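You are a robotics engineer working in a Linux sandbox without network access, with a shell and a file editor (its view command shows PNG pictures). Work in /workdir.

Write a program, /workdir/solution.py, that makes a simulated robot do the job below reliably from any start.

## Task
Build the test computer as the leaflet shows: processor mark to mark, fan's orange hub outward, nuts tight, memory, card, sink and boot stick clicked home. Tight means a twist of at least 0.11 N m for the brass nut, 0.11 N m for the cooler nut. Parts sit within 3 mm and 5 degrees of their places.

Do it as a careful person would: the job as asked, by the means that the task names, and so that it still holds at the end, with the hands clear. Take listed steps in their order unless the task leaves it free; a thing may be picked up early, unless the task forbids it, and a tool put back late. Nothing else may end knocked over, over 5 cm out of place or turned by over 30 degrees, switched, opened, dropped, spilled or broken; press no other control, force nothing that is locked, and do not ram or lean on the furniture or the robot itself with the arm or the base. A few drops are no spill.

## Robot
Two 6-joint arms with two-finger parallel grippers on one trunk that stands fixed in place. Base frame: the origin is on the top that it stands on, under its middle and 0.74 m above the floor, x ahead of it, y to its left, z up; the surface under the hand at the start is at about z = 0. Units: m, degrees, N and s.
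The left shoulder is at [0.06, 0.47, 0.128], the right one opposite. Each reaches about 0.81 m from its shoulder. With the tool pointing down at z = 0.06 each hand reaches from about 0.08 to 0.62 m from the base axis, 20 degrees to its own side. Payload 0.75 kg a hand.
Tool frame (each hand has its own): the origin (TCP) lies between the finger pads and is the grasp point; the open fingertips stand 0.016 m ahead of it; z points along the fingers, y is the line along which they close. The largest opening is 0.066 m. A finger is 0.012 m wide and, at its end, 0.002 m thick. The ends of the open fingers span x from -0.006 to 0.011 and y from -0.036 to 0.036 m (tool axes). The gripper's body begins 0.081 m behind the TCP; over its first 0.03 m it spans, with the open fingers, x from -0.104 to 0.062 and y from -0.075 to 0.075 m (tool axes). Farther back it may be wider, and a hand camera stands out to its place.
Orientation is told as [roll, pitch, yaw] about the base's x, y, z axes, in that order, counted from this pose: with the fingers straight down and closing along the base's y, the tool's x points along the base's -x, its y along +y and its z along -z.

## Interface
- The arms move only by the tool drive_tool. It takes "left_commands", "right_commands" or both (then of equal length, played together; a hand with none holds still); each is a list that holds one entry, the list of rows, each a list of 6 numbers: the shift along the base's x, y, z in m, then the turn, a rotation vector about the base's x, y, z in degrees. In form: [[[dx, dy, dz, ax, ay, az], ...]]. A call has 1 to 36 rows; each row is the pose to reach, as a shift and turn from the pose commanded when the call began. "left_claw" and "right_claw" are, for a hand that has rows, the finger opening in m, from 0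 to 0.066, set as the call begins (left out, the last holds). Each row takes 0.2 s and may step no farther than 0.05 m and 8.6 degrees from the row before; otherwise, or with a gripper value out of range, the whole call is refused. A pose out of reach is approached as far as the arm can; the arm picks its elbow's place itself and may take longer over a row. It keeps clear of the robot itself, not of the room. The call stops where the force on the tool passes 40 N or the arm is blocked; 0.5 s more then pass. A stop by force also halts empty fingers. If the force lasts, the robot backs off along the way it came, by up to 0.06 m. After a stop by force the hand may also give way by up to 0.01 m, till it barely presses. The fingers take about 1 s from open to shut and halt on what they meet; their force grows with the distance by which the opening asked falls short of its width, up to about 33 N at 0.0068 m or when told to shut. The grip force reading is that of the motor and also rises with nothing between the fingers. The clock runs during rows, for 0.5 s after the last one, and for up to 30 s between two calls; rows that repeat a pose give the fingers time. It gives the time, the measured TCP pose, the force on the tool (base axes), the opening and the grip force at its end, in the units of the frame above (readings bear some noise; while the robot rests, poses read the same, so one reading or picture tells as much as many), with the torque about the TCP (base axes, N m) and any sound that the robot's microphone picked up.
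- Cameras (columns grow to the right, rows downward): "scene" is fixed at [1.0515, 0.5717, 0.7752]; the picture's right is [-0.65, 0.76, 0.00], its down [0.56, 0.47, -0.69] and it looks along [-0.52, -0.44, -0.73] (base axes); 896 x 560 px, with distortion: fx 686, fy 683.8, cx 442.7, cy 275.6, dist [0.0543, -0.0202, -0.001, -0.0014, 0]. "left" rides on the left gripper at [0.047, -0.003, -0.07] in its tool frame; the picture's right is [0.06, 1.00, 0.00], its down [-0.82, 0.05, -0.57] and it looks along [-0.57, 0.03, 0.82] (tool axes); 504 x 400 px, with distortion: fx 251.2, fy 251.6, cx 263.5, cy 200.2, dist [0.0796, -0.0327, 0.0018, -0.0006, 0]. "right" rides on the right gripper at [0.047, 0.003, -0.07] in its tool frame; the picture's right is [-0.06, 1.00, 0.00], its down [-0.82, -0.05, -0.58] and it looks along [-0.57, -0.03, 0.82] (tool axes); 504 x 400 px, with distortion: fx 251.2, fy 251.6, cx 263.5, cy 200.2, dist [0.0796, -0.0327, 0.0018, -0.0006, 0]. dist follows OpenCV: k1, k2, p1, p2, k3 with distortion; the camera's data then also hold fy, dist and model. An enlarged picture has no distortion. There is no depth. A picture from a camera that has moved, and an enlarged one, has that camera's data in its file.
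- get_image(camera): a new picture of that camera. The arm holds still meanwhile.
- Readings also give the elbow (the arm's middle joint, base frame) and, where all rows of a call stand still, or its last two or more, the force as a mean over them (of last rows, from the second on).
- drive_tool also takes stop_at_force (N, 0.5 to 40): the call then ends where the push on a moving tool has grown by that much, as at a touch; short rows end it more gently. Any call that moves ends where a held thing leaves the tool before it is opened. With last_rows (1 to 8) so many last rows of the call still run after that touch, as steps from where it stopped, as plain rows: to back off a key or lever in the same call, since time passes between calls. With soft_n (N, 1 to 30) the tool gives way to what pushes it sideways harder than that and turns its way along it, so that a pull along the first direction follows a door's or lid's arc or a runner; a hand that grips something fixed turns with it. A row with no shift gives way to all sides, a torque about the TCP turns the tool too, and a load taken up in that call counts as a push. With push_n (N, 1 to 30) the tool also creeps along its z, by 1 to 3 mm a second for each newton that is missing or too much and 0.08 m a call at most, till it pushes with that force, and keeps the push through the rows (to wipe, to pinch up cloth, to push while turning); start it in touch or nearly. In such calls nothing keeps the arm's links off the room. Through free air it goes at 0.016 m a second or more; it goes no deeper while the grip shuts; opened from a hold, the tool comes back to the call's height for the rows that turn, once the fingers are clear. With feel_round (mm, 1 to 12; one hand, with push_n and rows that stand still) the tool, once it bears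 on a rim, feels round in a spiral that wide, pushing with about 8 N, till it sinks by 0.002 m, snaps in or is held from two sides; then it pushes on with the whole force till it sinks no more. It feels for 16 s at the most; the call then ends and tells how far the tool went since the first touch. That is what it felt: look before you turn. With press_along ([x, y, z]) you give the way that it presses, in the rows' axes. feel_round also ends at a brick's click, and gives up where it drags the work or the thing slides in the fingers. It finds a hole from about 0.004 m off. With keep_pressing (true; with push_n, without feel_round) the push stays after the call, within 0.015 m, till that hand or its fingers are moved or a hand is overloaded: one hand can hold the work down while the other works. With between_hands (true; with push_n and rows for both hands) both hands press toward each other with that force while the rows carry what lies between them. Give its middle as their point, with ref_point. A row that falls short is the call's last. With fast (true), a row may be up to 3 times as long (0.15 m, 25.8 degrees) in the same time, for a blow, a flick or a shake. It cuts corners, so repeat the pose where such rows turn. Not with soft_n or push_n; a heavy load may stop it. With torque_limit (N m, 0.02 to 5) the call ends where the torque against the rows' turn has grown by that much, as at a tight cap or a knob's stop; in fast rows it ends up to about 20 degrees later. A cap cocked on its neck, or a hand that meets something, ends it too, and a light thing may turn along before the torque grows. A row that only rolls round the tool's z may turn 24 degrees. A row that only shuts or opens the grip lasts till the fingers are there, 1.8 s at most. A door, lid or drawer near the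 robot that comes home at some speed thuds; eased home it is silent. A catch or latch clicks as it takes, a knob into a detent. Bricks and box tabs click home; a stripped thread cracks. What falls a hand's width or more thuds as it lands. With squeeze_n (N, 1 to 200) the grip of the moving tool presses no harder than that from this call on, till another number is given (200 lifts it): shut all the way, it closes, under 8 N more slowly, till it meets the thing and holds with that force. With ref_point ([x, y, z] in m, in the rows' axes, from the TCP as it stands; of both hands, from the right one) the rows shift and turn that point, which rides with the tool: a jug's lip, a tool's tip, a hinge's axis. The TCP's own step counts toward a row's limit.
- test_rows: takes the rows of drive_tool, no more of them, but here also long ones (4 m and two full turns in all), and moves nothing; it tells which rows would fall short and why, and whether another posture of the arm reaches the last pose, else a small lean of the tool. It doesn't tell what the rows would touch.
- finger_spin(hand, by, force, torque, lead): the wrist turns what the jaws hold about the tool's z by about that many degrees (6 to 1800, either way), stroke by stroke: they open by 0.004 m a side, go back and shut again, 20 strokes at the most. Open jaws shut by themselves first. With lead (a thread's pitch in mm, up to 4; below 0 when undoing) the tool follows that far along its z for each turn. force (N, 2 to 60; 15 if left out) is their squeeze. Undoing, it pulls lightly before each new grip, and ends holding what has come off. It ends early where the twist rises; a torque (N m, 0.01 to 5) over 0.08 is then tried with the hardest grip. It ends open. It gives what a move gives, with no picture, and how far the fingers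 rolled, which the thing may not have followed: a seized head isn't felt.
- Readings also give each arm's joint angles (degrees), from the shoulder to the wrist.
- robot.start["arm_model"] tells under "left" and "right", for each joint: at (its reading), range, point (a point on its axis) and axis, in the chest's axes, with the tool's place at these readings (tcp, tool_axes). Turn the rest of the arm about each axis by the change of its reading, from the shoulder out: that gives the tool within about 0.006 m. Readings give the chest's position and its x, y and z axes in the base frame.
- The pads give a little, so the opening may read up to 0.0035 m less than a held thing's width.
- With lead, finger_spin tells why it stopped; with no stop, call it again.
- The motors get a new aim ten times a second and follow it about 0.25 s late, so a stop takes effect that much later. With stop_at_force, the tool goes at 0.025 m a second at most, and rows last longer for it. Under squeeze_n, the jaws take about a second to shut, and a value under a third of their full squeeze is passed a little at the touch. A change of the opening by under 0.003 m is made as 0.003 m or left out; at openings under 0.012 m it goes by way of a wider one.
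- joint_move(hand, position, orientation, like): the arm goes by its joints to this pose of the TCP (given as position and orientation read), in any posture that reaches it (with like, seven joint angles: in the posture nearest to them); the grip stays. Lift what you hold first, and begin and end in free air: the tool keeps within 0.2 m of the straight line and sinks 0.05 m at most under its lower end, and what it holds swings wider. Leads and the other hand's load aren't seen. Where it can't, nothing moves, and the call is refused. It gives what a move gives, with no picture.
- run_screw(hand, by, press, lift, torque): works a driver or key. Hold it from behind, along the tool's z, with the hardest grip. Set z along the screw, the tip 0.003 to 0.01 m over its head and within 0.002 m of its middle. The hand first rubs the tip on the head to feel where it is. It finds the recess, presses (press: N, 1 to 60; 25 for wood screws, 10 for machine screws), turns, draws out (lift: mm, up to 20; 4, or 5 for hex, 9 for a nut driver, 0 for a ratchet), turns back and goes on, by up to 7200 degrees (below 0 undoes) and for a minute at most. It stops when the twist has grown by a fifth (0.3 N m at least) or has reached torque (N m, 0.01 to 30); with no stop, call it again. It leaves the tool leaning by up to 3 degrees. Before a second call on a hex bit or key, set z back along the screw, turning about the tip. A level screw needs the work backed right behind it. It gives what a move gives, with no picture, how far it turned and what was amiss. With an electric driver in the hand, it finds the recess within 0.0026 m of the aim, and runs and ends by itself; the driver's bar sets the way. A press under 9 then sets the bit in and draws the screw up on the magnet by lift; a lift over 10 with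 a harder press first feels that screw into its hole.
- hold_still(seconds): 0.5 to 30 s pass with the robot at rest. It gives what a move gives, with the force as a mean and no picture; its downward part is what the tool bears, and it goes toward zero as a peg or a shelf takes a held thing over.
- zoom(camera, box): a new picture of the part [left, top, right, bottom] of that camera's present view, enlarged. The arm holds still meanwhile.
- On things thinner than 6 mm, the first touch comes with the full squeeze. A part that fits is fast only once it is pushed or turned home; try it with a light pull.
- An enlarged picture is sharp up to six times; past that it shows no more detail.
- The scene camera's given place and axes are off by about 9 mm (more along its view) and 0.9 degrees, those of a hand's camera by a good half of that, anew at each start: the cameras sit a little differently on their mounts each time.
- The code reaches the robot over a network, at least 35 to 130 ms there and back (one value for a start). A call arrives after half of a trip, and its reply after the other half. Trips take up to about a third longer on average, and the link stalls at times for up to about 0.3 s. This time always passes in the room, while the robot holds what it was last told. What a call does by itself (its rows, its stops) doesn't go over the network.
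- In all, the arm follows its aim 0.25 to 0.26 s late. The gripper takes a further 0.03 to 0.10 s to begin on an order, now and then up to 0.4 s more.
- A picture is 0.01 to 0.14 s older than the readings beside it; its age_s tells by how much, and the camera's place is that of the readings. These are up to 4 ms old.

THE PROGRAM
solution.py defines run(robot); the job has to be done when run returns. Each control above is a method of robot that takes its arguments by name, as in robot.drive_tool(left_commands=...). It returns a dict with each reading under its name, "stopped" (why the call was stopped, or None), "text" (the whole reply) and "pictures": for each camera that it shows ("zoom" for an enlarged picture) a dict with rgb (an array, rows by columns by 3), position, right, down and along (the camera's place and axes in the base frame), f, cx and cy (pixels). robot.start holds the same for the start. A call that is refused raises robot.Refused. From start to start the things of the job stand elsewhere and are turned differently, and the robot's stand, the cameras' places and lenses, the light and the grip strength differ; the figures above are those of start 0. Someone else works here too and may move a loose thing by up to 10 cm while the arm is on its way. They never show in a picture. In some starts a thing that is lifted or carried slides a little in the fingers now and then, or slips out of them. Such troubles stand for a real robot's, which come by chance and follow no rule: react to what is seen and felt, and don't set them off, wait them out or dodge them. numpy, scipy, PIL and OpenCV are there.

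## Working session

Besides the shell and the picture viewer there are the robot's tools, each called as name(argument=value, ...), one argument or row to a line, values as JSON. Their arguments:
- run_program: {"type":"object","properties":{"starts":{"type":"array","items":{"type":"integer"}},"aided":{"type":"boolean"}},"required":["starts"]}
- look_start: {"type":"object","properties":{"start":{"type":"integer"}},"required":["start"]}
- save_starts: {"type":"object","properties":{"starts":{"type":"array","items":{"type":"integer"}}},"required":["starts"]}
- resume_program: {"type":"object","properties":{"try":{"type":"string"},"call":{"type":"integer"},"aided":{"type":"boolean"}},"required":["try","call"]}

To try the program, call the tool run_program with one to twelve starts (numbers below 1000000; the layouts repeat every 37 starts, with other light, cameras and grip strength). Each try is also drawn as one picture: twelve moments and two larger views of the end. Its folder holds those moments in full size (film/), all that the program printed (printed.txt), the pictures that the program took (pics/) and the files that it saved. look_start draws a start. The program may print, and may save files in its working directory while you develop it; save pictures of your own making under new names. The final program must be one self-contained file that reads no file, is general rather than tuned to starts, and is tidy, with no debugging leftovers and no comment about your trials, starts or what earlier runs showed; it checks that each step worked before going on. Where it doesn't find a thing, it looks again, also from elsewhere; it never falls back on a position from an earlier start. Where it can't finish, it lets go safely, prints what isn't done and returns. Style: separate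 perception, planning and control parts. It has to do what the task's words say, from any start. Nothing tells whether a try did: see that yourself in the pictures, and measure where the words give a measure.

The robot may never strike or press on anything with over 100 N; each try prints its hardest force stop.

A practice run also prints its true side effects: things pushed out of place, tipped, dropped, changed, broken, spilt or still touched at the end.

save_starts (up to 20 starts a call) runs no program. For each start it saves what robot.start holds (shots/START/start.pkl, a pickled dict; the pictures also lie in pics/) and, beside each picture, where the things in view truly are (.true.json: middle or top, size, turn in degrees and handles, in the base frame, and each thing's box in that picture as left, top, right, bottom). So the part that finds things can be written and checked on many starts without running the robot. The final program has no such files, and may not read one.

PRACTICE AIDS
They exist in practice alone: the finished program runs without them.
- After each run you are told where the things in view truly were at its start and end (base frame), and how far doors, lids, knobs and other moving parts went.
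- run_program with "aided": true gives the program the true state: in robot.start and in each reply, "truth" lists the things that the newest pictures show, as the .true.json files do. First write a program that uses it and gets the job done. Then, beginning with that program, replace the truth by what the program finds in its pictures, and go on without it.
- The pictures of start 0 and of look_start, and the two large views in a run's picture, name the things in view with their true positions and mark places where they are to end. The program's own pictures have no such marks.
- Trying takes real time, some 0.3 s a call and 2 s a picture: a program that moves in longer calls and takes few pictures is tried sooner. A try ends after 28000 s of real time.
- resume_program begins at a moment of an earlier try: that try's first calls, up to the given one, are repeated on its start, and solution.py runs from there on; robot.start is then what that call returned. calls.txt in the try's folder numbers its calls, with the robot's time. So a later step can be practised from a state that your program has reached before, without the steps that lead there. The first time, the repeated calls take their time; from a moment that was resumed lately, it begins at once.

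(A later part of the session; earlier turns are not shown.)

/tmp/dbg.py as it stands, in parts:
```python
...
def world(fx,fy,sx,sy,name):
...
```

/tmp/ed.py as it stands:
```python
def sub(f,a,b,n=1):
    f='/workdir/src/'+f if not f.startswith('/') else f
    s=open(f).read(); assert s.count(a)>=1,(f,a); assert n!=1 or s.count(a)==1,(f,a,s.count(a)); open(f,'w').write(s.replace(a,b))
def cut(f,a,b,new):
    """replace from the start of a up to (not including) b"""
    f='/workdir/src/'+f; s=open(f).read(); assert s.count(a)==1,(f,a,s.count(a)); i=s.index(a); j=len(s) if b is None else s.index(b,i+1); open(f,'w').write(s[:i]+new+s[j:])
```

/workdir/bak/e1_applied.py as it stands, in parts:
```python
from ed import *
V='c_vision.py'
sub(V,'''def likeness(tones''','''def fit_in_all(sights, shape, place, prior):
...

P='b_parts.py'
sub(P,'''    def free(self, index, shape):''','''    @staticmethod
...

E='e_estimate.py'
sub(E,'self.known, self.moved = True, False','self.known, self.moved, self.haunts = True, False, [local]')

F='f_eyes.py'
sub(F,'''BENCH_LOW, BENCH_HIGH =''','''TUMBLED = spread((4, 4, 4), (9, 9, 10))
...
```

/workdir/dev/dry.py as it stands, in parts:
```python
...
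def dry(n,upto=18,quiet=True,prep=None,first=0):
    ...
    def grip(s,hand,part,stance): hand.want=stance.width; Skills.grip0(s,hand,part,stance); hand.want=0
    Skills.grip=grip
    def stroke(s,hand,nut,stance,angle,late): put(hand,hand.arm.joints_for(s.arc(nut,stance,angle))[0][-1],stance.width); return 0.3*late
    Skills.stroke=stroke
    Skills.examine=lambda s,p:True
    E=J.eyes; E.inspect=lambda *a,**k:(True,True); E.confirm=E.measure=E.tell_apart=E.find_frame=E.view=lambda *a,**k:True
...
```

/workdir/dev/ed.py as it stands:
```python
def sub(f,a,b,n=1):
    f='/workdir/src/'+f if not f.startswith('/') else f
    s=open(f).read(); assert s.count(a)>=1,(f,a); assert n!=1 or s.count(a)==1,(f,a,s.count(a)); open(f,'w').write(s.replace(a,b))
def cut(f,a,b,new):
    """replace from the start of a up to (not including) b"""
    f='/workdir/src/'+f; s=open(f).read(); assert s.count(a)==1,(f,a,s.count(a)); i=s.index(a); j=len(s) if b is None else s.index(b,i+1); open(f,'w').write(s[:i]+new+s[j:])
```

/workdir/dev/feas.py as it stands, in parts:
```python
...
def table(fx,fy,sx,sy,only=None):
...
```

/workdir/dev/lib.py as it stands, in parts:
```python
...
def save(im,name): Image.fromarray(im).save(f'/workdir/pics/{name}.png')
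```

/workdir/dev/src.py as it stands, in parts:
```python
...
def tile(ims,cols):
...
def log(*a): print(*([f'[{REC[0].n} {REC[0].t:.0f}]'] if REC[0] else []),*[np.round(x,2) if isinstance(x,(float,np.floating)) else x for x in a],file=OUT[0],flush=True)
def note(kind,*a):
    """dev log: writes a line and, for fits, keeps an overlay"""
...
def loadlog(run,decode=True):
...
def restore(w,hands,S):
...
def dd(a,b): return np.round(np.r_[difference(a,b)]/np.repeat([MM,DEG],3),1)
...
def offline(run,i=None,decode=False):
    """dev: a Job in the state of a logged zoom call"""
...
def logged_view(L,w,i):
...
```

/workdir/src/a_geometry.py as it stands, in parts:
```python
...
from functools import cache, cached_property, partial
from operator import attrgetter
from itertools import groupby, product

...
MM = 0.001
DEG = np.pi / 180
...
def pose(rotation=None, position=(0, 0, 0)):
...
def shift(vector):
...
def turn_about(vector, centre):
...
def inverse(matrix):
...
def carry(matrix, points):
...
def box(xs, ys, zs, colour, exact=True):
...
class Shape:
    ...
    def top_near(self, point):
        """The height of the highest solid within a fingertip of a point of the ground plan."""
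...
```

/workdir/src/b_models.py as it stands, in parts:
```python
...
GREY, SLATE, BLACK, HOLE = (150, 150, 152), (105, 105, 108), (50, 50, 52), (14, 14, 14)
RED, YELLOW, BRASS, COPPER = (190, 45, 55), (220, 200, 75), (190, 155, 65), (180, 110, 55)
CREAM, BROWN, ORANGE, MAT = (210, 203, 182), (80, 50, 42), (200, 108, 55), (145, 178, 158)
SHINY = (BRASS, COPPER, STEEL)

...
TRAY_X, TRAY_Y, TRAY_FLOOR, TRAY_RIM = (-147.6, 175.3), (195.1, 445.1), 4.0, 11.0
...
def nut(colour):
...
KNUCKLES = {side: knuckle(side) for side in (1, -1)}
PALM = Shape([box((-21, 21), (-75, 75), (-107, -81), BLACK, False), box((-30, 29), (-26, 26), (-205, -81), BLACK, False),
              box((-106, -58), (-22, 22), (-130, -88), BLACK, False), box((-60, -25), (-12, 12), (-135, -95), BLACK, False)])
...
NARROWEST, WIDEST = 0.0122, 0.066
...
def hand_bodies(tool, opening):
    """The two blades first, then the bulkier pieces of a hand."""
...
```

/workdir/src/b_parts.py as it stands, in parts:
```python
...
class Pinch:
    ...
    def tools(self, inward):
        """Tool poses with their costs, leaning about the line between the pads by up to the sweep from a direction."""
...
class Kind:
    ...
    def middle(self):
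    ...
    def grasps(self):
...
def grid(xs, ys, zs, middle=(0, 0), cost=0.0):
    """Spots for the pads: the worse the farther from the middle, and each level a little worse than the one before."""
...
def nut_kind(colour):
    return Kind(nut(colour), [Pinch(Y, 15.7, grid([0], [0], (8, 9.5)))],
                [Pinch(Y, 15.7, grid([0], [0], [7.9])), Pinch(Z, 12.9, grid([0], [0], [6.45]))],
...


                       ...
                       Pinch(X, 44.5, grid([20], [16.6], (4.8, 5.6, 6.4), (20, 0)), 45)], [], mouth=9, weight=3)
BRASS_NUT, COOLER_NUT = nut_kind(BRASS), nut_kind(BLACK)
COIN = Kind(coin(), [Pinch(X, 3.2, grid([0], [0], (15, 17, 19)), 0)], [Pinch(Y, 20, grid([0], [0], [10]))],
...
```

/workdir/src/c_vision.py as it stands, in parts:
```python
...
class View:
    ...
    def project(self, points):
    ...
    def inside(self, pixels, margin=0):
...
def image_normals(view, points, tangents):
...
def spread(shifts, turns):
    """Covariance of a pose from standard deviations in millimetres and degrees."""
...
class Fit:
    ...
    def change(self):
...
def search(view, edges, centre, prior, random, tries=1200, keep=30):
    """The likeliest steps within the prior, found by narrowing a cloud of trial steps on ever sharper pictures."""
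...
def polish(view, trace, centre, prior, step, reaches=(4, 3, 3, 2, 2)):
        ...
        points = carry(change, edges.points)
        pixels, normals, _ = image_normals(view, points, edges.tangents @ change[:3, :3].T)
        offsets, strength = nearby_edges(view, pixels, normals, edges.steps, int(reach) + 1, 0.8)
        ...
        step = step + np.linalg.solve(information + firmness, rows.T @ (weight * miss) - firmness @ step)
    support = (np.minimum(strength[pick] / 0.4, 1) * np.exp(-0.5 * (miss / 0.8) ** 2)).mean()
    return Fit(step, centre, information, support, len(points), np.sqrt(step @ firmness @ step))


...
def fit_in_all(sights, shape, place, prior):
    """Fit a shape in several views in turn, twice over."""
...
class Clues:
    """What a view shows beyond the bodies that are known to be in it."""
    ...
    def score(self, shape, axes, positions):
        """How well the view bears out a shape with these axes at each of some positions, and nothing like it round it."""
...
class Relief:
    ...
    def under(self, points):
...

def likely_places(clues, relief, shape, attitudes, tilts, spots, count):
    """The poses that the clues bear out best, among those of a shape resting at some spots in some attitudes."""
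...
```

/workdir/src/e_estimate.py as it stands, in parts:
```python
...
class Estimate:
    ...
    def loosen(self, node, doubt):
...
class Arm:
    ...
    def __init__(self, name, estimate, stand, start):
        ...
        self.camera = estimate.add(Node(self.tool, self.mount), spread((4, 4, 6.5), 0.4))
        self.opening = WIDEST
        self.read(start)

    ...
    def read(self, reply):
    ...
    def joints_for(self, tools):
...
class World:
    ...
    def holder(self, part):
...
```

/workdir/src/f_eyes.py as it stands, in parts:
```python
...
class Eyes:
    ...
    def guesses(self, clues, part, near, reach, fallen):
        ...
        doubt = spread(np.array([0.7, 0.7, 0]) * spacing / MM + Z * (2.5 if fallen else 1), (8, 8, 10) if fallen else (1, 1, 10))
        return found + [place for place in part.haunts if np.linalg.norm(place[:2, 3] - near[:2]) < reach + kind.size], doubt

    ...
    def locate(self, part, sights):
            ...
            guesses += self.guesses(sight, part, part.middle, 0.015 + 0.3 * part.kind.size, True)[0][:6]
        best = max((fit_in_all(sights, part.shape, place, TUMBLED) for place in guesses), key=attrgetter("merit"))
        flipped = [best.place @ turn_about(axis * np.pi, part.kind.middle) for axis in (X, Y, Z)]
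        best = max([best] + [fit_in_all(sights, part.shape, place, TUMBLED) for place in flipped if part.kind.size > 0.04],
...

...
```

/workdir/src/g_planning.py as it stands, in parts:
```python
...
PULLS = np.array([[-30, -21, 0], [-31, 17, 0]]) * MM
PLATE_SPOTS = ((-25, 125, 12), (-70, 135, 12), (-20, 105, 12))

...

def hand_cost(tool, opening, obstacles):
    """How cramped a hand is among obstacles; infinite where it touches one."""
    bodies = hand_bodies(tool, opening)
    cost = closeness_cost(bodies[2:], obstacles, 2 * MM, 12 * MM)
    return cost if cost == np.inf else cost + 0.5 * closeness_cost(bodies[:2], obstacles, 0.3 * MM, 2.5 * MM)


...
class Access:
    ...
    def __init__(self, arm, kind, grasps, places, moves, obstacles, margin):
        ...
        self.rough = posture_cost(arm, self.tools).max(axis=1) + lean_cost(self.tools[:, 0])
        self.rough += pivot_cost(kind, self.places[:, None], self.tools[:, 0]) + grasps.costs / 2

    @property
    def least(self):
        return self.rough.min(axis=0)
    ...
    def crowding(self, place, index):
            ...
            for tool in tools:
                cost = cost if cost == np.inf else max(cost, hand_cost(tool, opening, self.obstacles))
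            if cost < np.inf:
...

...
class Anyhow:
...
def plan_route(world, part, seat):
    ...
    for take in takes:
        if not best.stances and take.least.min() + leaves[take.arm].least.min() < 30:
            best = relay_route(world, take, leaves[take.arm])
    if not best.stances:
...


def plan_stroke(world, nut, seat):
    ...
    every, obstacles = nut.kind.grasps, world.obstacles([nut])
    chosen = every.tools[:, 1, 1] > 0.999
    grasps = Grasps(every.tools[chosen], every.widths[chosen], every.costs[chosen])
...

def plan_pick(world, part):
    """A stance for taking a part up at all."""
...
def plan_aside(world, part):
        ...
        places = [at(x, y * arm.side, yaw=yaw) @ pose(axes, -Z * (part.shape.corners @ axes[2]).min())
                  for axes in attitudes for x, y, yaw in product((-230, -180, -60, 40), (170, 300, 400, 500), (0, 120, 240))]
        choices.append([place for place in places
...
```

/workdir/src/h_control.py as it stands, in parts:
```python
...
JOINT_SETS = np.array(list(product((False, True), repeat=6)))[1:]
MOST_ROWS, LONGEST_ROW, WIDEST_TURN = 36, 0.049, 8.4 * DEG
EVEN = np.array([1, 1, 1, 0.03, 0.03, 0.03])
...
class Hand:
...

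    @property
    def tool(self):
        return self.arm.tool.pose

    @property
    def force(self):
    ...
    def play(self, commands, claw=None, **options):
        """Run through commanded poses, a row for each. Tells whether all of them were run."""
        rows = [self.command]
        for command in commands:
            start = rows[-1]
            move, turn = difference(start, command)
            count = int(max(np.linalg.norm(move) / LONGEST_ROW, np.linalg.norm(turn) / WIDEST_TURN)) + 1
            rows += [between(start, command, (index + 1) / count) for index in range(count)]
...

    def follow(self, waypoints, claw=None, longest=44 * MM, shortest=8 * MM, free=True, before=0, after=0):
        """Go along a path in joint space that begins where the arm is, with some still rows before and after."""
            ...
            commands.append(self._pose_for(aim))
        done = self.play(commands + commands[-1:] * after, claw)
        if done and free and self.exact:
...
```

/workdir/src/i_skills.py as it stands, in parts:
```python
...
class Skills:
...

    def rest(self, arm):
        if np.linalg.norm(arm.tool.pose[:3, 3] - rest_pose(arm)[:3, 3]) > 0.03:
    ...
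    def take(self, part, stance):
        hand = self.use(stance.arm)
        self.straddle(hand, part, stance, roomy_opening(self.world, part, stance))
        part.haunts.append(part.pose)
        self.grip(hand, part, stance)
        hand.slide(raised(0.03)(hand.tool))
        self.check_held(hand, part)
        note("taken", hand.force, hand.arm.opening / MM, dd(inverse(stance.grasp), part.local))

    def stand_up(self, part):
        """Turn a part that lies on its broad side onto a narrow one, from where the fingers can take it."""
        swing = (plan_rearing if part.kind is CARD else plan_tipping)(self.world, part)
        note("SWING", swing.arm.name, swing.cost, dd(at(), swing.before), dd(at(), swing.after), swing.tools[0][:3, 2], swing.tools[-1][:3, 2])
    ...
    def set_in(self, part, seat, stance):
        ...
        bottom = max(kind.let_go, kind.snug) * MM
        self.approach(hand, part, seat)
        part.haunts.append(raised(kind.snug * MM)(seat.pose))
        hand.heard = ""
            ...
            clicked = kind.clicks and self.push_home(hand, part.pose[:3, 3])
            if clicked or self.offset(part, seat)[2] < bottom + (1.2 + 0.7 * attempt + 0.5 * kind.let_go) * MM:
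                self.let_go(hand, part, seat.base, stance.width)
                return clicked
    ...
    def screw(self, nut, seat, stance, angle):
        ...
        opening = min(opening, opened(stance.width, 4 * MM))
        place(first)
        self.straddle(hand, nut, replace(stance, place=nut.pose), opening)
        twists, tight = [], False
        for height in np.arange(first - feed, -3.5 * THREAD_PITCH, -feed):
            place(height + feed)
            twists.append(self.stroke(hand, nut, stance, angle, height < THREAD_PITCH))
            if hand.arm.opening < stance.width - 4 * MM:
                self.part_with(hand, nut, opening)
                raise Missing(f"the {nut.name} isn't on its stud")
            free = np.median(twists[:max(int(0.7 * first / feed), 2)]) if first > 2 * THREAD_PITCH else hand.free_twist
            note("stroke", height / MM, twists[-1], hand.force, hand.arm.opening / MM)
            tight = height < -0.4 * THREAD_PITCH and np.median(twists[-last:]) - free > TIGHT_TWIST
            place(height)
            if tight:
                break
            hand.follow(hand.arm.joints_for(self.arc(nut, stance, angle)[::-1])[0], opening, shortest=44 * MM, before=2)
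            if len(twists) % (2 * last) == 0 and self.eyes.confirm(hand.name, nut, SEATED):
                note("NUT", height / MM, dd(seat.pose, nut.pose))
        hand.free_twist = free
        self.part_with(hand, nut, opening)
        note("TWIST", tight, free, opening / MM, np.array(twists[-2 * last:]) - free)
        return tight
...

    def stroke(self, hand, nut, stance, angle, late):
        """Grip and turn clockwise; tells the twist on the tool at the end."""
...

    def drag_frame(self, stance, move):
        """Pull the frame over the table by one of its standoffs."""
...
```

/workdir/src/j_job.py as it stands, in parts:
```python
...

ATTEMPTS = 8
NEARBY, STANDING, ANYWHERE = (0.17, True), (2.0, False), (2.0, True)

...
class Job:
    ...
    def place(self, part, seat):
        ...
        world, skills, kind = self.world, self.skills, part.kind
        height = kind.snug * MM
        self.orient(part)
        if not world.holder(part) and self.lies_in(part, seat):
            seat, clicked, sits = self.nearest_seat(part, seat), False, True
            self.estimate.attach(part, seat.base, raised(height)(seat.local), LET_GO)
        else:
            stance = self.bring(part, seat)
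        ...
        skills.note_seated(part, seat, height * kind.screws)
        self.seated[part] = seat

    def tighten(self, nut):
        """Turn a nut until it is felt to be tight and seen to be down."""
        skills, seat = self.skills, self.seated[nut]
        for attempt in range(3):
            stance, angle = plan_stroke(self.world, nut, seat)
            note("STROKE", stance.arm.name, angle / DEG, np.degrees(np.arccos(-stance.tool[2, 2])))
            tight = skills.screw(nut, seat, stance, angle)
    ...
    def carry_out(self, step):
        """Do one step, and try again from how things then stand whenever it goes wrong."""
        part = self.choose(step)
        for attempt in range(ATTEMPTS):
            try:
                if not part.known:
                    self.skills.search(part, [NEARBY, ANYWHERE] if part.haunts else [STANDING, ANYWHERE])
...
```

```bash
cd /workdir; awk '/===== 8/,/===== 9/' runs/016_start162/log.txt | grep -v -E 'guess|crept|#.*(trays|frame):' | cut -c1-150 | head -40; grep SURVEY runs/016_start162/log.txt | sed 's/  */ /g' | cut -c1-900
```

```text
[622 1065] ===== 8 cooler nut
[622 1065] ROUTE cooler nut [('l', 1, 22), ('l', 3, 22)] False
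[626 1078]    #263 left cooler nut: NO s=0.18 n=127 z=2.5 [-2.4  0.7  0.4] [-0.1  0.  -0. ]
[627 1078]    #265 left cooler nut: NO s=0.41 n=129 z=1.9 [ 5.9 -1.8 -0.4] [-0.4  2.1 -1.7]
cooler nut: the cooler nut isn't where it was
[627 1078] TROUBLE Missing("the cooler nut isn't where it was") 
[632 1085]    #268 scene cooler nut: ok s=0.76 n=132 z=1.7 [ 0.5 -0.1 -0.7] [-2.3 -4.3 -2. ]
[638 1095] locate cooler nut 8 0.55 1.09 3 [  31.2  443.4   20.  -176.2   -8.8   -4.1]
[641 1109]    #276 left cooler nut: NO s=0.41 n=86 z=0.4 [-0.3  0.2  0.3] [ 0. -0. -0.]
[642 1109]    #278 left cooler nut: ok s=0.52 n=89 z=1.6 [-0.4 -0.4  3.5] [ 0.4 -0.1  1.1]
[647 1115] at grasp 0.51 False [ 0.15 -0.01 -0.08] [-4.    1.22  1.3 ]
[648 1116] grip cooler nut 14.6 15.7 33.1
[650 1118]    #279 left cooler nut: NO s=0.41 n=80 z=1.4 [ 0.7  0.8 -0.5] [-0.2  0.1  0. ]
[651 1118]    #280 left cooler nut: ok s=0.52 n=76 z=0.6 [ 0.8  1.1 -2.2] [ 0.1 -0.1  0.2]
[651 1118] taken [ 0.2  -1.82 -8.4 ] 14.6 [-2.3 -0.   1.3  0.1 -0.5 -0.2]
[652 1123]    STOPPED stopped in row 9 (left hand): the held thing left the tool; the commanded pose is now the measured one
[652 1123]    TEXT stopped in row 9 (left hand): the held thing left the tool; the commanded pose is now the measured one
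cooler nut: it slipped out of the left hand
[652 1123] TROUBLE Dropped('it slipped out of the left hand') 
[658 1128]    #283 scene cooler nut: ok s=0.79 n=133 z=0.5 [ 0.   0.2 -0. ] [-1.6  0.5  0. ]
[663 1153] locate cooler nut 13 0.66 1.38 3 [-10.2 454.   19.8 179.9  -0.9   1.5]
[665 1171]    #291 left cooler nut: ok s=0.61 n=105 z=0.4 [-0.3  0.4  0. ] [-0.1 -0.1 -0.1]
[670 1176] at grasp 4.31 False [-0.54 -0.23 -4.28] [-7.5   2.75 10.89]
[670 1176] BLOCKED [-0.54 -0.23 -4.28] [-7.5   2.75 10.89]
[672 1177]    #293 left cooler nut: ok s=0.61 n=102 z=0.2 [ 0.1 -0.  -0. ] [ 0.1 -0.  -0.1]
[677 1181] at grasp 4.28 False [-0.32  0.19 -4.28] [-4.4   2.14 10.99]
[677 1181] BLOCKED [-0.32  0.19 -4.28] [-4.4   2.14 10.99]
[680 1182]    #295 left cooler nut: ok s=0.61 n=101 z=0.4 [-0.1 -0.2  0.1] [ 0.  0. -0.]
[686 1188] at grasp 4.43 False [ 0.04 -0.47 -4.41] [-5.4   1.95 13.09]
[686 1188] BLOCKED [ 0.04 -0.47 -4.41] [-5.4   1.95 13.09]
cooler nut: the fingers don't get round the cooler nut
[687 1189] TROUBLE Missing("the fingers don't get round the cooler nut") 
[692 1194]    #298 scene cooler nut: ok s=0.87 n=124 z=1.1 [-0.4  0.8 -0.3] [-0.6 -2.   2.6]
[697 1220] locate cooler nut 13 0.9 2.04 3 [106.2 341.9  11.4   2.2 122.2 121.2]
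[700 1256]    #306 left cooler nut: NO s=0.93 n=16 z=0.6 [0.3 0.6 0.3] [-0.1 -0.  -0.1]
[701 1256]    #308 left cooler nut: NO s=0.86 n=16 z=0.3 [-0.3  0.7  0.5] [0.1 0.1 0.2]
cooler nut: the cooler nut isn't where it was
[701 1256] TROUBLE Missing("the cooler nut isn't where it was") 
[707 1264]    #311 scene cooler nut: ok s=0.86 n=109 z=0.8 [ 0.2  0.7 -0.5] [-0.6 -0.4 -1.4]
[713 1291] locate cooler nut 13 0.89 1.95 2 [106.1 341.9  11.4   1.2 121.9 120.5]
[90 174] SURVEY [('brass nut', array([145. , 258.8, 4. , 0.1, 0.1, -2.6])), ('brass nut', array([144.9, 221.9, 4. , 0.1, 0.2, 2.1])), ('brass nut', array([ 79. , 507. , 0.1, 0. , 0.1, 0. ])), ('cooler nut', array([136.7, 311.7, 3.7, 0. , 0.1, -4.3])), ('cooler nut', array([ 26.1, 444.8, 11.2, 0. , 0.4, -0. ])), ('chipset sink', array([ 90. , 299.7, 3.8, -0.4, -0.3, -0.1])), ('video card', array([-153.5, -397.7, 29.3, -126.4, 1. , 127.1]))]
```

```bash
cd /workdir; cat > /tmp/a.py <<'E'
from src import *
ims=[]
for run,ks in (('016_start148',[366,375]),('016_start162',[263,276,280,293])):
    for k in ks:
        im=cv2.imread(f'/workdir/runs/{run}/ov/{k:03d}.jpg')[...,::-1]; ims.append(cv2.resize(im,(504,396)))
save(tile(ims,3),'t')
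for n in range(20):
    T=json.load(open(f'/workdir/shots/{n}/pics/000_scene.true.json'))['things']; F=next(t for t in T if t['name']=='test frame')
    lay=inverse(at(F['centre'][0]*1e3,F['centre'][1]*1e3,0,F['yaw']-90))
    print(n,[(t['name'][0],)+tuple(int(v) for v in np.round(np.r_[carry(lay,t['centre'])[:2],t['foot_top_z'][0]]*1e3)) for t in T if 'nut' in t['name'] and not (abs(carry(lay,t['centre'])[0]-.145)<.003)])
E
./py /tmp/a.py
```

```text
0 []
1 [('c', 43, 454, 0)]
2 [('b', 184, 289, 0), ('c', 187, 357, 0)]
3 [('b', 154, 454, 0), ('c', -109, 433, 4)]
4 []
5 []
6 [('b', 187, 351, 0)]
7 [('b', 185, 325, 0), ('c', 132, 303, 4), ('c', 134, 350, 4)]
8 [('b', 74, 507, 0), ('c', 185, 419, 0)]
9 [('b', 179, 186, 0)]
10 [('c', 130, 337, 4)]
11 [('b', 185, 400, 0), ('c', 158, 335, 4), ('c', 118, 351, 4)]
12 [('c', 132, 470, 0)]
13 [('c', 185, 384, 0), ('c', 131, 292, 4)]
14 [('c', 137, 312, 4)]
15 [('b', 181, 453, 0), ('c', 130, 336, 4), ('c', -60, 273, 4)]
16 [('b', 150, 454, 0), ('c', -62, 272, 4)]
17 [('c', 172, 453, 0)]
18 [('b', 184, 312, 0), ('c', 184, 349, 0)]
19 [('c', 155, 290, 4), ('c', 151, 335, 4)]
```

View /workdir/pics/t.png

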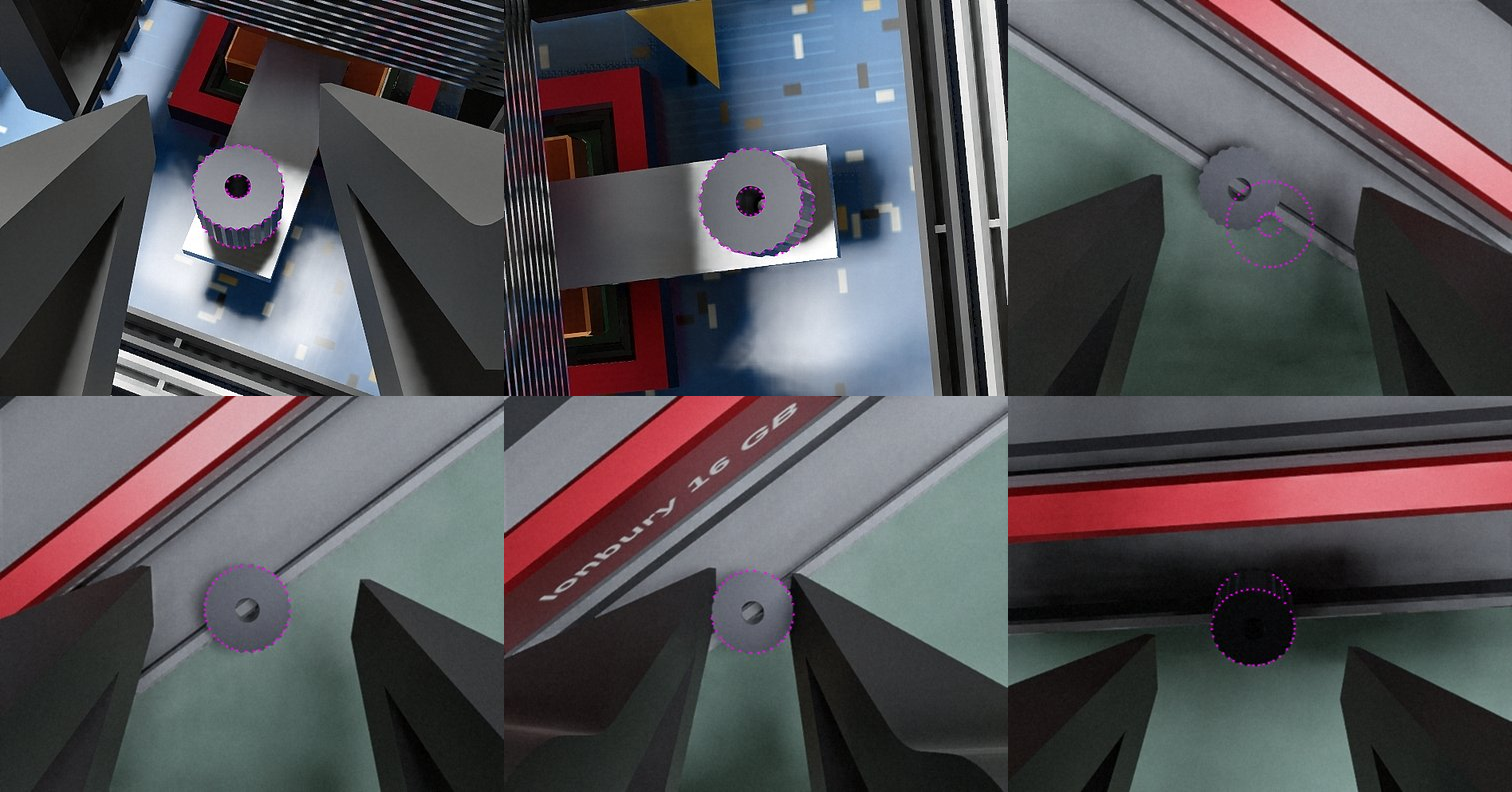

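```bash
cd /workdir; cat > /tmp/e1.py <<'E'
from ed import *
sub('c_vision.py','''        pixels, normals, _ = image_normals(view, points, edges.tangents @ change[:3, :3].T)''','''        pixels, normals, depth = image_normals(view, points, edges.tangents @ change[:3, :3].T)''')
sub('c_vision.py','''    support = (np.minimum(strength[pick] / 0.4, 1) * np.exp(-0.5 * (miss / 0.8) ** 2)).mean()''','''    tolerance = np.clip(0.2 * MM * view.f / depth, 0.8, 1.3)
    support = (np.minimum(strength[pick] / 0.4, 1) * np.exp(-0.5 * (miss / tolerance) ** 2)).mean()''')
E
cat > /tmp/a.py <<'E'
from src import *
import src
def test(run,idx):
    L=loadlog(run,False)
    for i in idx:
        _,J,w=offline(L,i); v=logged_view(L,w,i)
        out=[]
        for col in (BLACK,(80,80,83),(105,105,108)):
            nutp=min(w.cooler_nuts,key=lambda p:np.linalg.norm(v.project(p.middle)[0]-v.size/2))
            nutp.shape=nut(col)
            res=[]
            for off in (0,0.02):
                keep=nutp.local; nutp.local=shift(X*off)@keep
                w.estimate.loosen(nutp,spread(1,1)); F=J.eyes.match(v,nutp,[nutp]); w.estimate.loosen(nutp,-spread(1,1)); nutp.local=keep
                res.append(round(F.support,2))
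            out.append(res)
        print(run,i,np.array(out).ravel(),F.count,round(v.f/v.project(nutp.middle)[1]/1000,1))
test('016_start148',[929,938,952,960,971,973,990,995,996,1025])
test('016_start162',[626,641,650,665])
E
./py /tmp/a.py; ./py /tmp/e1.py; ./py /tmp/a.py
```

```text
016_start148 929 [0.78 0.14 0.78 0.13 0.78 0.14] 166 6.6
016_start148 938 [0.87 0.15 0.86 0.14 0.82 0.06] 211 6.3
016_start148 952 [0.56 0.09 0.56 0.09 0.57 0.12] 67 5.1
016_start148 960 [0.53 0.01 0.53 0.01 0.53 0.03] 67 5.2
016_start148 971 [0.58 0.21 0.57 0.3  0.57 0.28] 173 5.1
016_start148 973 [0.51 0.35 0.5  0.33 0.6  0.36] 156 4.6
016_start148 990 [0.59 0.   0.57 0.   0.6  0.  ] 0 4.7
016_start148 995 [0.42 0.26 0.5  0.31 0.53 0.23] 95 5.5
016_start148 996 [0.36 0.26 0.47 0.23 0.52 0.28] 93 5.5
016_start148 1025 [0.4  0.36 0.48 0.33 0.52 0.34] 56 5.5
016_start162 626 [0.21 0.22 0.2  0.22 0.28 0.22] 125 5.2
016_start162 641 [0.49 0.2  0.51 0.2  0.51 0.24] 55 5.3
016_start162 650 [0.43 0.13 0.52 0.21 0.57 0.25] 101 5.2
016_start162 665 [0.58 0.42 0.58 0.41 0.58 0.42] 86 5.1
016_start148 929 [0.87 0.19 0.87 0.18 0.88 0.2 ] 166 6.6
016_start148 938 [0.94 0.19 0.93 0.19 0.89 0.09] 211 6.3
016_start148 952 [0.66 0.11 0.66 0.13 0.67 0.16] 67 5.1
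016_start148 960 [0.63 0.01 0.63 0.02 0.64 0.04] 67 5.2
016_start148 971 [0.69 0.28 0.65 0.4  0.65 0.41] 173 5.1
016_start148 973 [0.56 0.44 0.55 0.42 0.65 0.46] 156 4.6
016_start148 990 [0.65 0.   0.63 0.   0.66 0.  ] 0 4.7
016_start148 995 [0.53 0.4  0.6  0.41 0.64 0.38] 55 5.5
016_start148 996 [0.45 0.31 0.57 0.3  0.63 0.33] 93 5.5
016_start148 1025 [0.5  0.44 0.58 0.4  0.64 0.42] 56 5.5
016_start162 626 [0.25 0.26 0.25 0.26 0.37 0.27] 125 5.2
016_start162 641 [0.57 0.24 0.61 0.23 0.62 0.28] 55 5.3
016_start162 650 [0.5  0.25 0.6  0.28 0.67 0.33] 101 5.2
016_start162 665 [0.64 0.48 0.64 0.47 0.64 0.5 ] 86 5.1
```

```bash
cd /workdir; sed -i 's/np.clip(0.2 \* MM \* view.f \/ depth, 0.8, 1.3)/np.clip(0.18 * MM * view.f \/ depth, 0.8, 1.2)/' src/c_vision.py; cat > /tmp/a.py <<'E'
from src import *
import re
cols=(BLACK,(68,68,71),(85,85,88)); shapes=[nut(c) for c in cols]+[nut(BRASS)]
for d in sorted(glob.glob('runs/016_start*')):
    run=d[5:]; L=loadlog(run,False)
    end=int(re.search(r'\[(\d+) \d+\] SURVEY',open(d+'/log.txt').read())[1])
    _,J,w=offline(L,end); P=[p.pose for p in w.cooler_nuts]; out=[]
    for i in range(5,min(end,45)):
        if L[i][0]!='zoom': continue
        b=L[i][1]['box']
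        if b[2]-b[0]<300: continue
        restore(w,J.skills.hands,L[i+1][2].get('snap') or L[i][2]['snap']); v=logged_view(L,w,i)
        vis=[T for T in P if v.inside(v.project(T[:3,3])[0],20)]
        if not vis: continue
        for p in w.cooler_nuts: p.known=False
        C=Clues(v,J.eyes.occluders(v,[]))
        for T in vis:
            s=[C.score(sh,T[:3,:3],T[None,:3,3]+np.array(list(product((-2,0,2),(-2,0,2),[0])))*MM).max() for sh in shapes]
            if max(s)>0.05: out.append(L[i][1]['camera'][0]+' '.join(f'{x:.1f}' for x in s))
    print(run[-3:],' | '.join(out[:6]))
E
./py /tmp/a.py
```

```text
148 s2.3 2.4 2.4 -1.3 | s2.1 2.3 2.3 -1.4 | l1.6 1.8 1.8 -2.2 | l1.6 1.8 1.8 -2.2 | s2.3 2.3 2.4 -0.9 | s2.2 2.3 2.3 -1.0
149 s2.4 2.4 2.5 -1.2 | s1.6 1.7 1.7 0.2 | l1.6 1.7 1.7 -2.3
150 s0.2 0.3 0.5 -1.6 | s1.0 1.1 1.2 -1.2 | l1.9 2.0 2.0 -2.2 | l0.1 0.1 0.2 -0.7 | r1.5 1.6 1.6 0.7 | r1.8 1.8 1.8 0.2
151 s2.4 2.4 2.4 -0.1 | s2.0 2.0 2.0 -0.6 | s2.0 1.8 1.4 -2.3 | l0.0 0.1 0.1 -2.5 | l1.8 1.9 1.8 -2.4 | s2.4 2.4 2.4 -1.2
152 s0.7 0.8 1.0 -2.2 | s1.0 1.1 1.2 -2.0 | l2.1 2.2 2.1 -2.3 | l1.9 2.0 2.0 -2.3 | s0.6 0.7 0.9 -2.1 | s0.8 0.9 1.1 -2.1
153 s2.3 2.4 2.4 -1.6 | s2.3 2.3 2.4 -1.7 | l1.8 1.9 1.9 -2.4 | l1.7 1.8 1.8 -2.3 | s2.3 2.3 2.3 -0.5 | s2.3 2.4 2.4 -0.6
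154 s0.8 0.9 1.0 -1.2 | s0.3 0.5 0.6 -1.1 | s-0.1 0.1 0.2 -2.2 | s-0.2 -0.0 0.1 -1.9 | l1.2 1.4 1.5 -2.4 | l0.9 1.1 1.2 -2.5
155 s2.3 2.3 2.3 -1.5 | s2.3 2.3 2.3 -1.7 | l-0.4 0.0 0.2 -0.8 | l1.3 1.4 1.5 -2.4 | l1.7 1.8 1.8 -2.3 | s2.1 2.1 2.1 -1.3
158 s0.9 1.0 1.2 -2.0 | s1.4 1.5 1.6 -2.0 | l1.7 1.8 1.9 -2.4 | l1.6 1.8 1.7 -2.4 | l1.6 1.7 1.6 -2.4 | l1.8 1.9 1.8 -2.4
162 s2.2 2.3 2.3 -1.4 | l1.6 1.7 1.7 -2.4
164 s-0.2 0.0 0.2 -1.8 | s0.8 0.9 1.1 -1.8 | s-0.1 0.1 0.3 -2.4 | l1.1 1.2 1.1 -2.5 | l1.3 1.4 1.4 -2.4 | l0.2 0.2 0.3 -1.0
166 s2.2 2.2 2.3 -0.9 | s1.1 0.9 0.8 -0.2 | l1.5 1.6 1.7 -2.3 | l1.3 1.4 1.4 -0.0 | s2.3 2.3 2.3 0.1 | s1.4 1.2 1.0 0.1
```

```bash
cd /workdir; cat > /tmp/e2.py <<'E'
from ed import *
# cooler nut colour, palm
sub('b_models.py','SHINY = (BRASS','GUNMETAL = (85, 85, 88)\nSHINY = (BRASS')
sub('b_parts.py','nut_kind(BLACK)','nut_kind(GUNMETAL)')
sub('b_models.py','box((-21, 21), (-75, 75), (-107, -81), BLACK, False)','box((-26, 26), (-75, 75), (-107, -76), BLACK, False)')
sub('b_parts.py','grid([0], [0], (8, 9.5))','grid([0], [0], (8, 9.5, 12))')
# planning
sub('g_planning.py','''def hand_cost(tool, opening, obstacles):
    """How cramped a hand is among obstacles; infinite where it touches one."""
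    bodies = hand_bodies(tool, opening)
    cost = closeness_cost(bodies[2:], obstacles, 2 * MM, 12 * MM)
    return cost if cost == np.inf else cost + 0.5 * closeness_cost(bodies[:2], obstacles, 0.3 * MM, 2.5 * MM)
''','''def hand_cost(tool, opening, obstacles, leeway=0.0):
    """How cramped a hand is among obstacles, if the fingertips want some more leeway; infinite where it touches one."""
    bodies = hand_bodies(tool, opening)
    cost = closeness_cost(bodies[2:], obstacles, 2 * MM, 12 * MM)
    return cost if cost == np.inf else cost + 0.5 * closeness_cost(bodies[:2], obstacles, 0.3 * MM + leeway, 2.5 * MM + leeway)


def repeat_cost(arm, tools):
    """Tool poses like those that an arm has tried in vain are shunned, the more so the oftener it has."""
    count = sum((np.linalg.norm(tools[..., :3, 3] - tried[:3, 3], axis=-1) < 8 * MM)
                & (np.abs(tools[..., :3, 1] @ tried[:3, 1]) > 0.94) for tried in arm.tried)
    return np.maximum(2 * count - 1, 0) ** 2
''')
sub('g_planning.py','''self.tools[:, 0]) + grasps.costs / 2
''','''self.tools[:, 0]) + grasps.costs / 2
        self.rough += repeat_cost(arm, self.tools[:, 0])
        self.leeway = 1.6 * MM if kind.screws and margin == TAKING else 0.0
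''')
sub('g_planning.py','max(cost, hand_cost(tool, opening, self.obstacles))','max(cost, hand_cost(tool, opening, self.obstacles, self.leeway))')
sub('g_planning.py','''        if not best.stances and take.least.min() + leaves[take.arm].least.min() < 30:
            best = relay_route(world, take, leaves[take.arm])''','''        if best.cost > 45 and take.least.min() + leaves[take.arm].least.min() < 30:
            best = cheaper(best, relay_route(world, take, leaves[take.arm]))''')
sub('g_planning.py','chosen = every.tools[:, 1, 1] > 0.999','chosen = (every.tools[:, 1, 1] > 0.999) & (every.costs < 0.5)')
sub('g_planning.py','product((-230, -180, -60, 40), (170, 300, 400, 500), (0, 120, 240))]','product(ASIDE_XS, ASIDE_YS, (0, 120, 240))\n                  if x > -200 or y < 350]')
sub('g_planning.py','PLATE_SPOTS = (','ASIDE_XS, ASIDE_YS = (-230, -175, -60, 40), (170, 300, 400, 500)\nPLATE_SPOTS = (')
sub('g_planning.py','''def plan_pick(''','''def plan_wiggle(world, arm, nut):
    """Tool poses that twist and rock a gripped nut off a thin wall, on which it may be wedged."""
    tool, foot, obstacles = arm.tool.pose, nut.pose[:3, 3], world.obstacles([nut, world.table])

    def cost(turn):
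        turned = raised(3 * MM)(turn_about(turn, foot) @ tool)
        return posture_cost(arm, turned) + hand_cost(turned, arm.opening, obstacles) - 9 * np.linalg.norm(turn)

    turns = [min((axis * sign * angle * DEG for angle in (35, 20, 10)), key=cost)
             for axis, sign in product((tool[:3, 2], tool[:3, 0], tool[:3, 1]), (1, -1))]
    return np.array([raised(1.5 * MM * (index + 1))(turn_about(turn, foot) @ tool) for index, turn in enumerate(turns + [0 * Z])])


def plan_pick(''')
sub('e_estimate.py','        self.opening = WIDEST\n','        self.opening, self.tried = WIDEST, []\n')
# landings
sub('c_vision.py','''def likely_places(''','''def landings(relief, shape, place):
    """Where a shape may end that falls straight down: on the highest things under it, or past them."""
    points = carry(place, shape.skin)
    drops = np.maximum(points[:, 2] - relief.under(points), 0)
    steps = np.unique(np.round(np.percentile(drops, (0, 1, 8)) / (3 * MM)))
    return [shift(-Z * step * 3 * MM) @ place for step in steps[steps > 0]]


def likely_places(''')
sub('f_eyes.py','''        return found + [place for place in part.haunts if''','''        haunts = part.haunts + [place for last in part.haunts[-1:] for place in landings(relief, part.shape, last)]
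        return found + [place for place in haunts if''')
sub('f_eyes.py','''        best = max((fit_in_all(sights, part.shape, place, TUMBLED) for place in guesses), key=attrgetter("merit"))''','''        best = max((fit_in_all(sights, part.shape, place, TUMBLED) for place in guesses),
                   key=lambda found: found.merit + 0.03 * found.place[2, 2])''')
sub('a_geometry.py','from operator import attrgetter\n','')
# control
sub('h_control.py','''        rows = [self.command]
''','''        rows, scale = [self.command], 3 if options.get("fast") else 1
''')
sub('h_control.py','np.linalg.norm(turn) / WIDEST_TURN)) + 1','np.linalg.norm(turn) / WIDEST_TURN) / scale) + 1')
sub('h_control.py','done = self.play(commands + commands[-1:] * after, claw)','done = self.play(commands + commands[-1:] * after, claw, fast=bool(longest > LONGEST_ROW))')
sub('h_control.py','longest=44 * MM, shortest=8 * MM','longest=STRIDE, shortest=8 * MM')
sub('h_control.py','MOST_ROWS, LONGEST_ROW, WIDEST_TURN = 36, 0.049, 8.4 * DEG','MOST_ROWS, LONGEST_ROW, WIDEST_TURN, STRIDE = 36, 0.049, 8.4 * DEG, 0.044')
# skills
sub('i_skills.py','''        hand = self.use(stance.arm)
        self.straddle(hand, part, stance, roomy_opening(self.world, part, stance))
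        part.haunts.append(part.pose)
        self.grip(hand, part, stance)
''','''        hand = self.use(stance.arm)
        stance.arm.tried.append(stance.tool)
        self.straddle(hand, part, stance, roomy_opening(self.world, part, stance))
        part.haunts.append(part.pose)
        perched = part.kind.screws and self.world.table.shape.top_near(part.middle[:2]) > (TRAY_FLOOR + 2) * MM
        self.grip(hand, part, stance)
        if perched:
            for tool in plan_wiggle(self.world, hand.arm, part):
                hand.slide(tool, free=False)
                note("wiggle", hand.miss(tool) / np.repeat([MM, DEG], 3), hand.force, hand.reply[hand.name + "_torque"], hand.arm.opening / MM)
''')
sub('i_skills.py','''        self.approach(hand, part, seat)
''','''        stance.arm.tried.append(stance.tool)
        self.approach(hand, part, seat)
''')
sub('i_skills.py','''            if clicked or self.offset(part, seat)[2] < bottom + (1.2 + 0.7 * attempt + 0.5 * kind.let_go) * MM:
''','''            height = self.offset(part, seat)[2]
            if kind.clicks and not clicked:
                hand.ease()
                self.sight(hand, part, seat, slack=SLID)
                height = clearance(part, seat) + max(np.linalg.norm(self.offset(part, seat)[:2]) - 2 * MM, 0)
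            if clicked or height < bottom + (1.2 + 0.7 * attempt + 0.5 * kind.let_go) * MM:
''')
cut('i_skills.py','''        place(first)
        self.straddle(''','''        hand.free_twist = free''','''        place(first)
        stance.arm.tried.append(stance.tool)
        self.straddle(hand, nut, replace(stance, place=nut.pose), opening)
        twists, tight, free = [], False, hand.free_twist
        for height in np.arange(first - feed, -3.5 * THREAD_PITCH, -feed):
            place(height + feed)
            self.swivel(hand, raised(-0.7 * MM)(self.arc(nut, stance, angle)), 0, 1, 2 * (height < THREAD_PITCH))
            twists.append(hand.twist)
            if hand.arm.opening < stance.width - 4 * MM:
                break
            if first > 2 * THREAD_PITCH:
                free = np.median(twists[:max(int(0.7 * first / feed), 2)])
            note("stroke", height / MM, twists[-1], hand.force, hand.arm.opening / MM)
            tight = height < -0.4 * THREAD_PITCH and np.median(twists[-last:]) - free > TIGHT_TWIST
            place(height)
            if tight:
                break
            self.swivel(hand, self.arc(nut, stance, angle)[::-1], opening, 2)
            if len(twists) % (2 * last) == 0 and self.eyes.confirm(hand.name, nut, SEATED):
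                note("NUT", height / MM, dd(seat.pose, nut.pose))
''')
cut('i_skills.py','    def stroke(self','    def drag_frame','''    def swivel(self, hand, tools, claw, before, after=0):
        """Set the fingers and go along an arc round a nut, the faster the less the hand leans."""
        stride = STRIDE * np.clip(2.6 - np.arccos(-tools[0, 2, 2]) / (22 * DEG), 1.25, 2.6)
        hand.follow(hand.arm.joints_for(tools)[0], claw, stride, stride, False, before, after)

''')
sub('i_skills.py','''        hand.free_twist = free
        self.part_with(hand, nut, opening)
''','''        hand.free_twist = free
        self.part_with(hand, nut, opening)
''')
# job
sub('j_job.py','ATTEMPTS = 8\n','ATTEMPTS, PATIENCE = 8, 1000\n')
sub('j_job.py','''        height = kind.snug * MM
        self.orient(part)
        if not world.holder(part) and self.lies_in(part, seat):
            seat, clicked, sits = self.nearest_seat(part, seat), False, True
''','''        height = kind.snug * MM
        self.orient(part)
        if not world.holder(part) and self.lies_in(part, seat):
            seat, clicked, sits = self.nearest_seat(part, seat), False, True
            height = np.clip(skills.offset(part, seat)[2] + MM, 0, height) if kind.screws else height
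''')
sub('j_job.py','''        self.seated[part] = seat

''','''        self.seated[part] = seat
        self.forget_tries()

    def forget_tries(self):
        for arm in self.world.arms.values():
            arm.tried.clear()

''')
sub('j_job.py','''        part = self.choose(step)
        for attempt in range(ATTEMPTS):
            try:
''','''        self.forget_tries()
        part, deadline = self.choose(step), self.skills.clock + PATIENCE
        for _ in range(ATTEMPTS):
            if self.skills.clock > deadline:
                break
            try:
''')
sub('i_skills.py','''    def rest(self, arm):''','''    @property
    def clock(self):
        return max(hand.reply["t"] for hand in self.hands.values())

    def rest(self, arm):''')
sub('/workdir/dev/dry.py','''    def stroke(s,hand,nut,stance,angle,late): put(hand,hand.arm.joints_for(s.arc(nut,stance,angle))[0][-1],stance.width); return 0.3*late
    Skills.stroke=stroke
''','''    def swivel(s,hand,tools,claw,before,after=0): put(hand,hand.arm.joints_for(tools)[0][-1],claw or .0157); hand.reply={**hand.reply,hand.name+'_torque':[0,0,.15*after]}
    Skills.swivel=swivel
''')
E
./py /tmp/e2.py && (./py dev/dry.py 0 3 7 > /tmp/d1.txt 2>&1 & ./py dev/dry.py 2 10 18 > /tmp/d2.txt 2>&1; wait; cat /tmp/d1.txt /tmp/d2.txt | cut -c1-700)
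```

```text
0 0:r6r7 0s | 1:l5l5r4r3+r3r4 72s | 2:l3l4 2s | 3:l7l2r2r6a 1s | 4:l11l11 7s | 5:l3l4r6r4+r6r4 6s | 6:l3l6r7r5+r7r5 33s | 7:l4l3r2r12a 2s T[6] | 8:l5l4 4s | 9:l11l6r3r3+r4r3 44s | 10:l1l2r6r5+r6r5 1s T[5, 4] | 11:l7l2r2r4a 2s | 12:l7l2r2r4a 1s | 13:r2r4 1s T[4] | 14:l3l2 1s | 15:l4l1r1r5a 1s | 16:l2l3 0s | 17:l1l2 0s RSS 248
3 0:r2r2 0s T[2] | 1:l3l4r1r1+r2r1 16s | 2:l3l4 2s | 3:l2l2r2r3a 1s | 4:l8l7r2r3+r2r3 16s | 5:l2l3r3r4+r3r4 6s | 6:l4l5r4r3+r4r3 33s | 7:l2l3r1r2+r2r2 1s | 8:l1l4 2s | 9:l3l4r6r2+r6r2 32s | 10:l1l2r2r2+r2r2 2s T[6, 5] | 11:l4l2r2r4a 2s | 12:l4l2r2r3a 1s | 13:r1r2 1s T[4] | 14:l2l2 1s | 15:l3l1r1r3a 2s | 16:l1l4 0s | 17:l1l2 0s RSS 266
7 0:r6r7 0s | 1:l4l6r4r3+r4r3 90s | 2:l3l5 2s | 3:l7l2r2r5a 1s | 4:l12l1r1r9a 25s | 5:l3l4l5l7+l5l7 8s | 6:l3l7r7r5+l4l7 44s | 7:l1l3r4r7+r4r7 1s | 8:l4l4 3s | 9:l9l8r14r3+r14r3 71s | 10:l1l2r7r3+r7r3 1s T[4, 3] | 11:l4l2r2r5a 2s | 12:l7l2r2r4a 1s | 13:r2r4 0s T[4] | 14:l5l2 1s | 15:l4l1r1r5a 1s | 16:l2l3 0s | 17:l1l2 0s RSS 266
2 0:r1r3 0s | 1:l3l5 17s | 2:l1l2 2s | 3:l1l4 0s | 4:l2l3 0s | 5:l2l3 0s | 6:l2l8 1s | 7:l4l5 0s | 8:l1l2 2s | 9:l2l3r3r2+r3r2 20s | 10:l2l3r4r3+r4r3 4s T[4, 3] | 11:l2l1r1r4a 1s | 12:l2l1r1r4a 1s | 13:r2r3 0s T[4] | 14:l3l1 0s | 15:l3l1r1r3a 2s | 16:l1l2 0s | 17:l1l1 0s RSS 247
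10 0:r1r1 0s | 1:l2l3r1r1+r1r1 7s | 2:l2l4 2s | 3:l1l2r2r2a 1s | 4:l5l8 4s | 5:l2l8r2r2+r2r2 7s T[3] | 6:l2l5r3r2+r3r2 23s | 7:l2l3r1r2+r1r2 1s | 8:l2l4 3s | 9:l3l3r3r3+r3r3 14s | 10:l1l2r2r2+r2r2 1s T[6, 5] | 11:l2l1r1r4a 0s | 12:l3l1r1r3a 1s | 13:r1r2 0s T[4] | 14:l2l2 0s | 15:l3l1r1r3a 1s | 16:l1l4 0s | 17:l1l2 0s RSS 258
18 0:r2r2 0s T[2] | 1:l3l4r1r1+r2r1 20s | 2:l3l4 2s | 3:l2l2r2r3a 1s | 4:l8l7r2r3+r2r3 15s | 5:l2l3r3r4+r3r4 8s | 6:l4l5r4r3+r4r3 36s | 7:l2l3r1r2+r2r2 1s | 8:l3l4 3s | 9:l4l4r7r4+r7r4 27s | 10:l1l2r2r2+r2r2 1s T[6, 5] | 11:l4l2r2r4a 1s | 12:l4l2r2r3a 1s | 13:r1r2 0s T[4] | 14:l4l2 1s | 15:l3l1r1r3a 1s | 16:l1l4 0s | 17:l1l2 0s RSS 259
```

```bash
cd /workdir; cat > /tmp/p.py <<'E'
import cProfile,pstats,dry
from src import *
for upto,first in ((2,1),(7,6)):
    pr=cProfile.Profile(); pr.enable(); print(dry.dry(7,upto,first=first)[1]); pr.disable()
    import io; s=io.StringIO(); pstats.Stats(pr,stream=s).sort_stats('cumtime').print_stats(16); print('\n'.join(l[:120] for l in s.getvalue().split('\n')[10:26]))
E
./py /tmp/p.py
```

```text
['1:l4l6r4r3+r4r3 82s']
    71406    0.402    0.000   77.873    0.001 /workdir/src/g_planning.py:116(crowding)
      230    0.140    0.001   77.300    0.336 /workdir/src/g_planning.py:173(direct_route)
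    32468    0.327    0.000   77.208    0.002 /workdir/src/g_planning.py:131(stance)
       10    0.004    0.000   74.209    7.421 /workdir/src/g_planning.py:186(set_down_route)
    51122    0.302    0.000   70.874    0.001 /workdir/src/g_planning.py:37(closeness_cost)
    52722   47.095    0.001   67.806    0.001 /workdir/src/a_geometry.py:202(gap)
104596/24261    0.079    0.000   66.525    0.003 {built-in method builtins.min}
        1    0.000    0.000   66.507   66.507 /workdir/src/j_job.py:90(choose)
        3    0.000    0.000   66.507   22.169 /workdir/src/j_job.py:92(cost)
    31567    0.102    0.000   64.682    0.002 /workdir/src/g_planning.py:44(hand_cost)
        1    0.000    0.000   13.889   13.889 /workdir/src/j_job.py:149(place)
        1    0.000    0.000   13.789   13.789 /workdir/src/j_job.py:106(bring)



['6:l3l7r7r5+l4l7 37s']
        2    0.001    0.000   36.853   18.426 /workdir/src/g_planning.py:338(plan_route)
        2    0.001    0.000   36.710   18.355 /workdir/src/g_planning.py:347(better)
    34529    0.239    0.000   35.377    0.001 /workdir/src/g_planning.py:131(stance)
    34529    0.217    0.000   35.020    0.001 /workdir/src/g_planning.py:116(crowding)
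       98    0.105    0.001   34.840    0.356 /workdir/src/g_planning.py:173(direct_route)
        2    0.001    0.001   33.715   16.858 /workdir/src/g_planning.py:186(set_down_route)
    25990    0.138    0.000   31.916    0.001 /workdir/src/g_planning.py:37(closeness_cost)
    18578    0.052    0.000   30.735    0.002 /workdir/src/g_planning.py:44(hand_cost)
    28592   21.096    0.001   30.610    0.001 /workdir/src/a_geometry.py:202(gap)
    67262    3.037    0.000    3.037    0.000 {method 'nonzero' of 'numpy.ndarray' objects}
```

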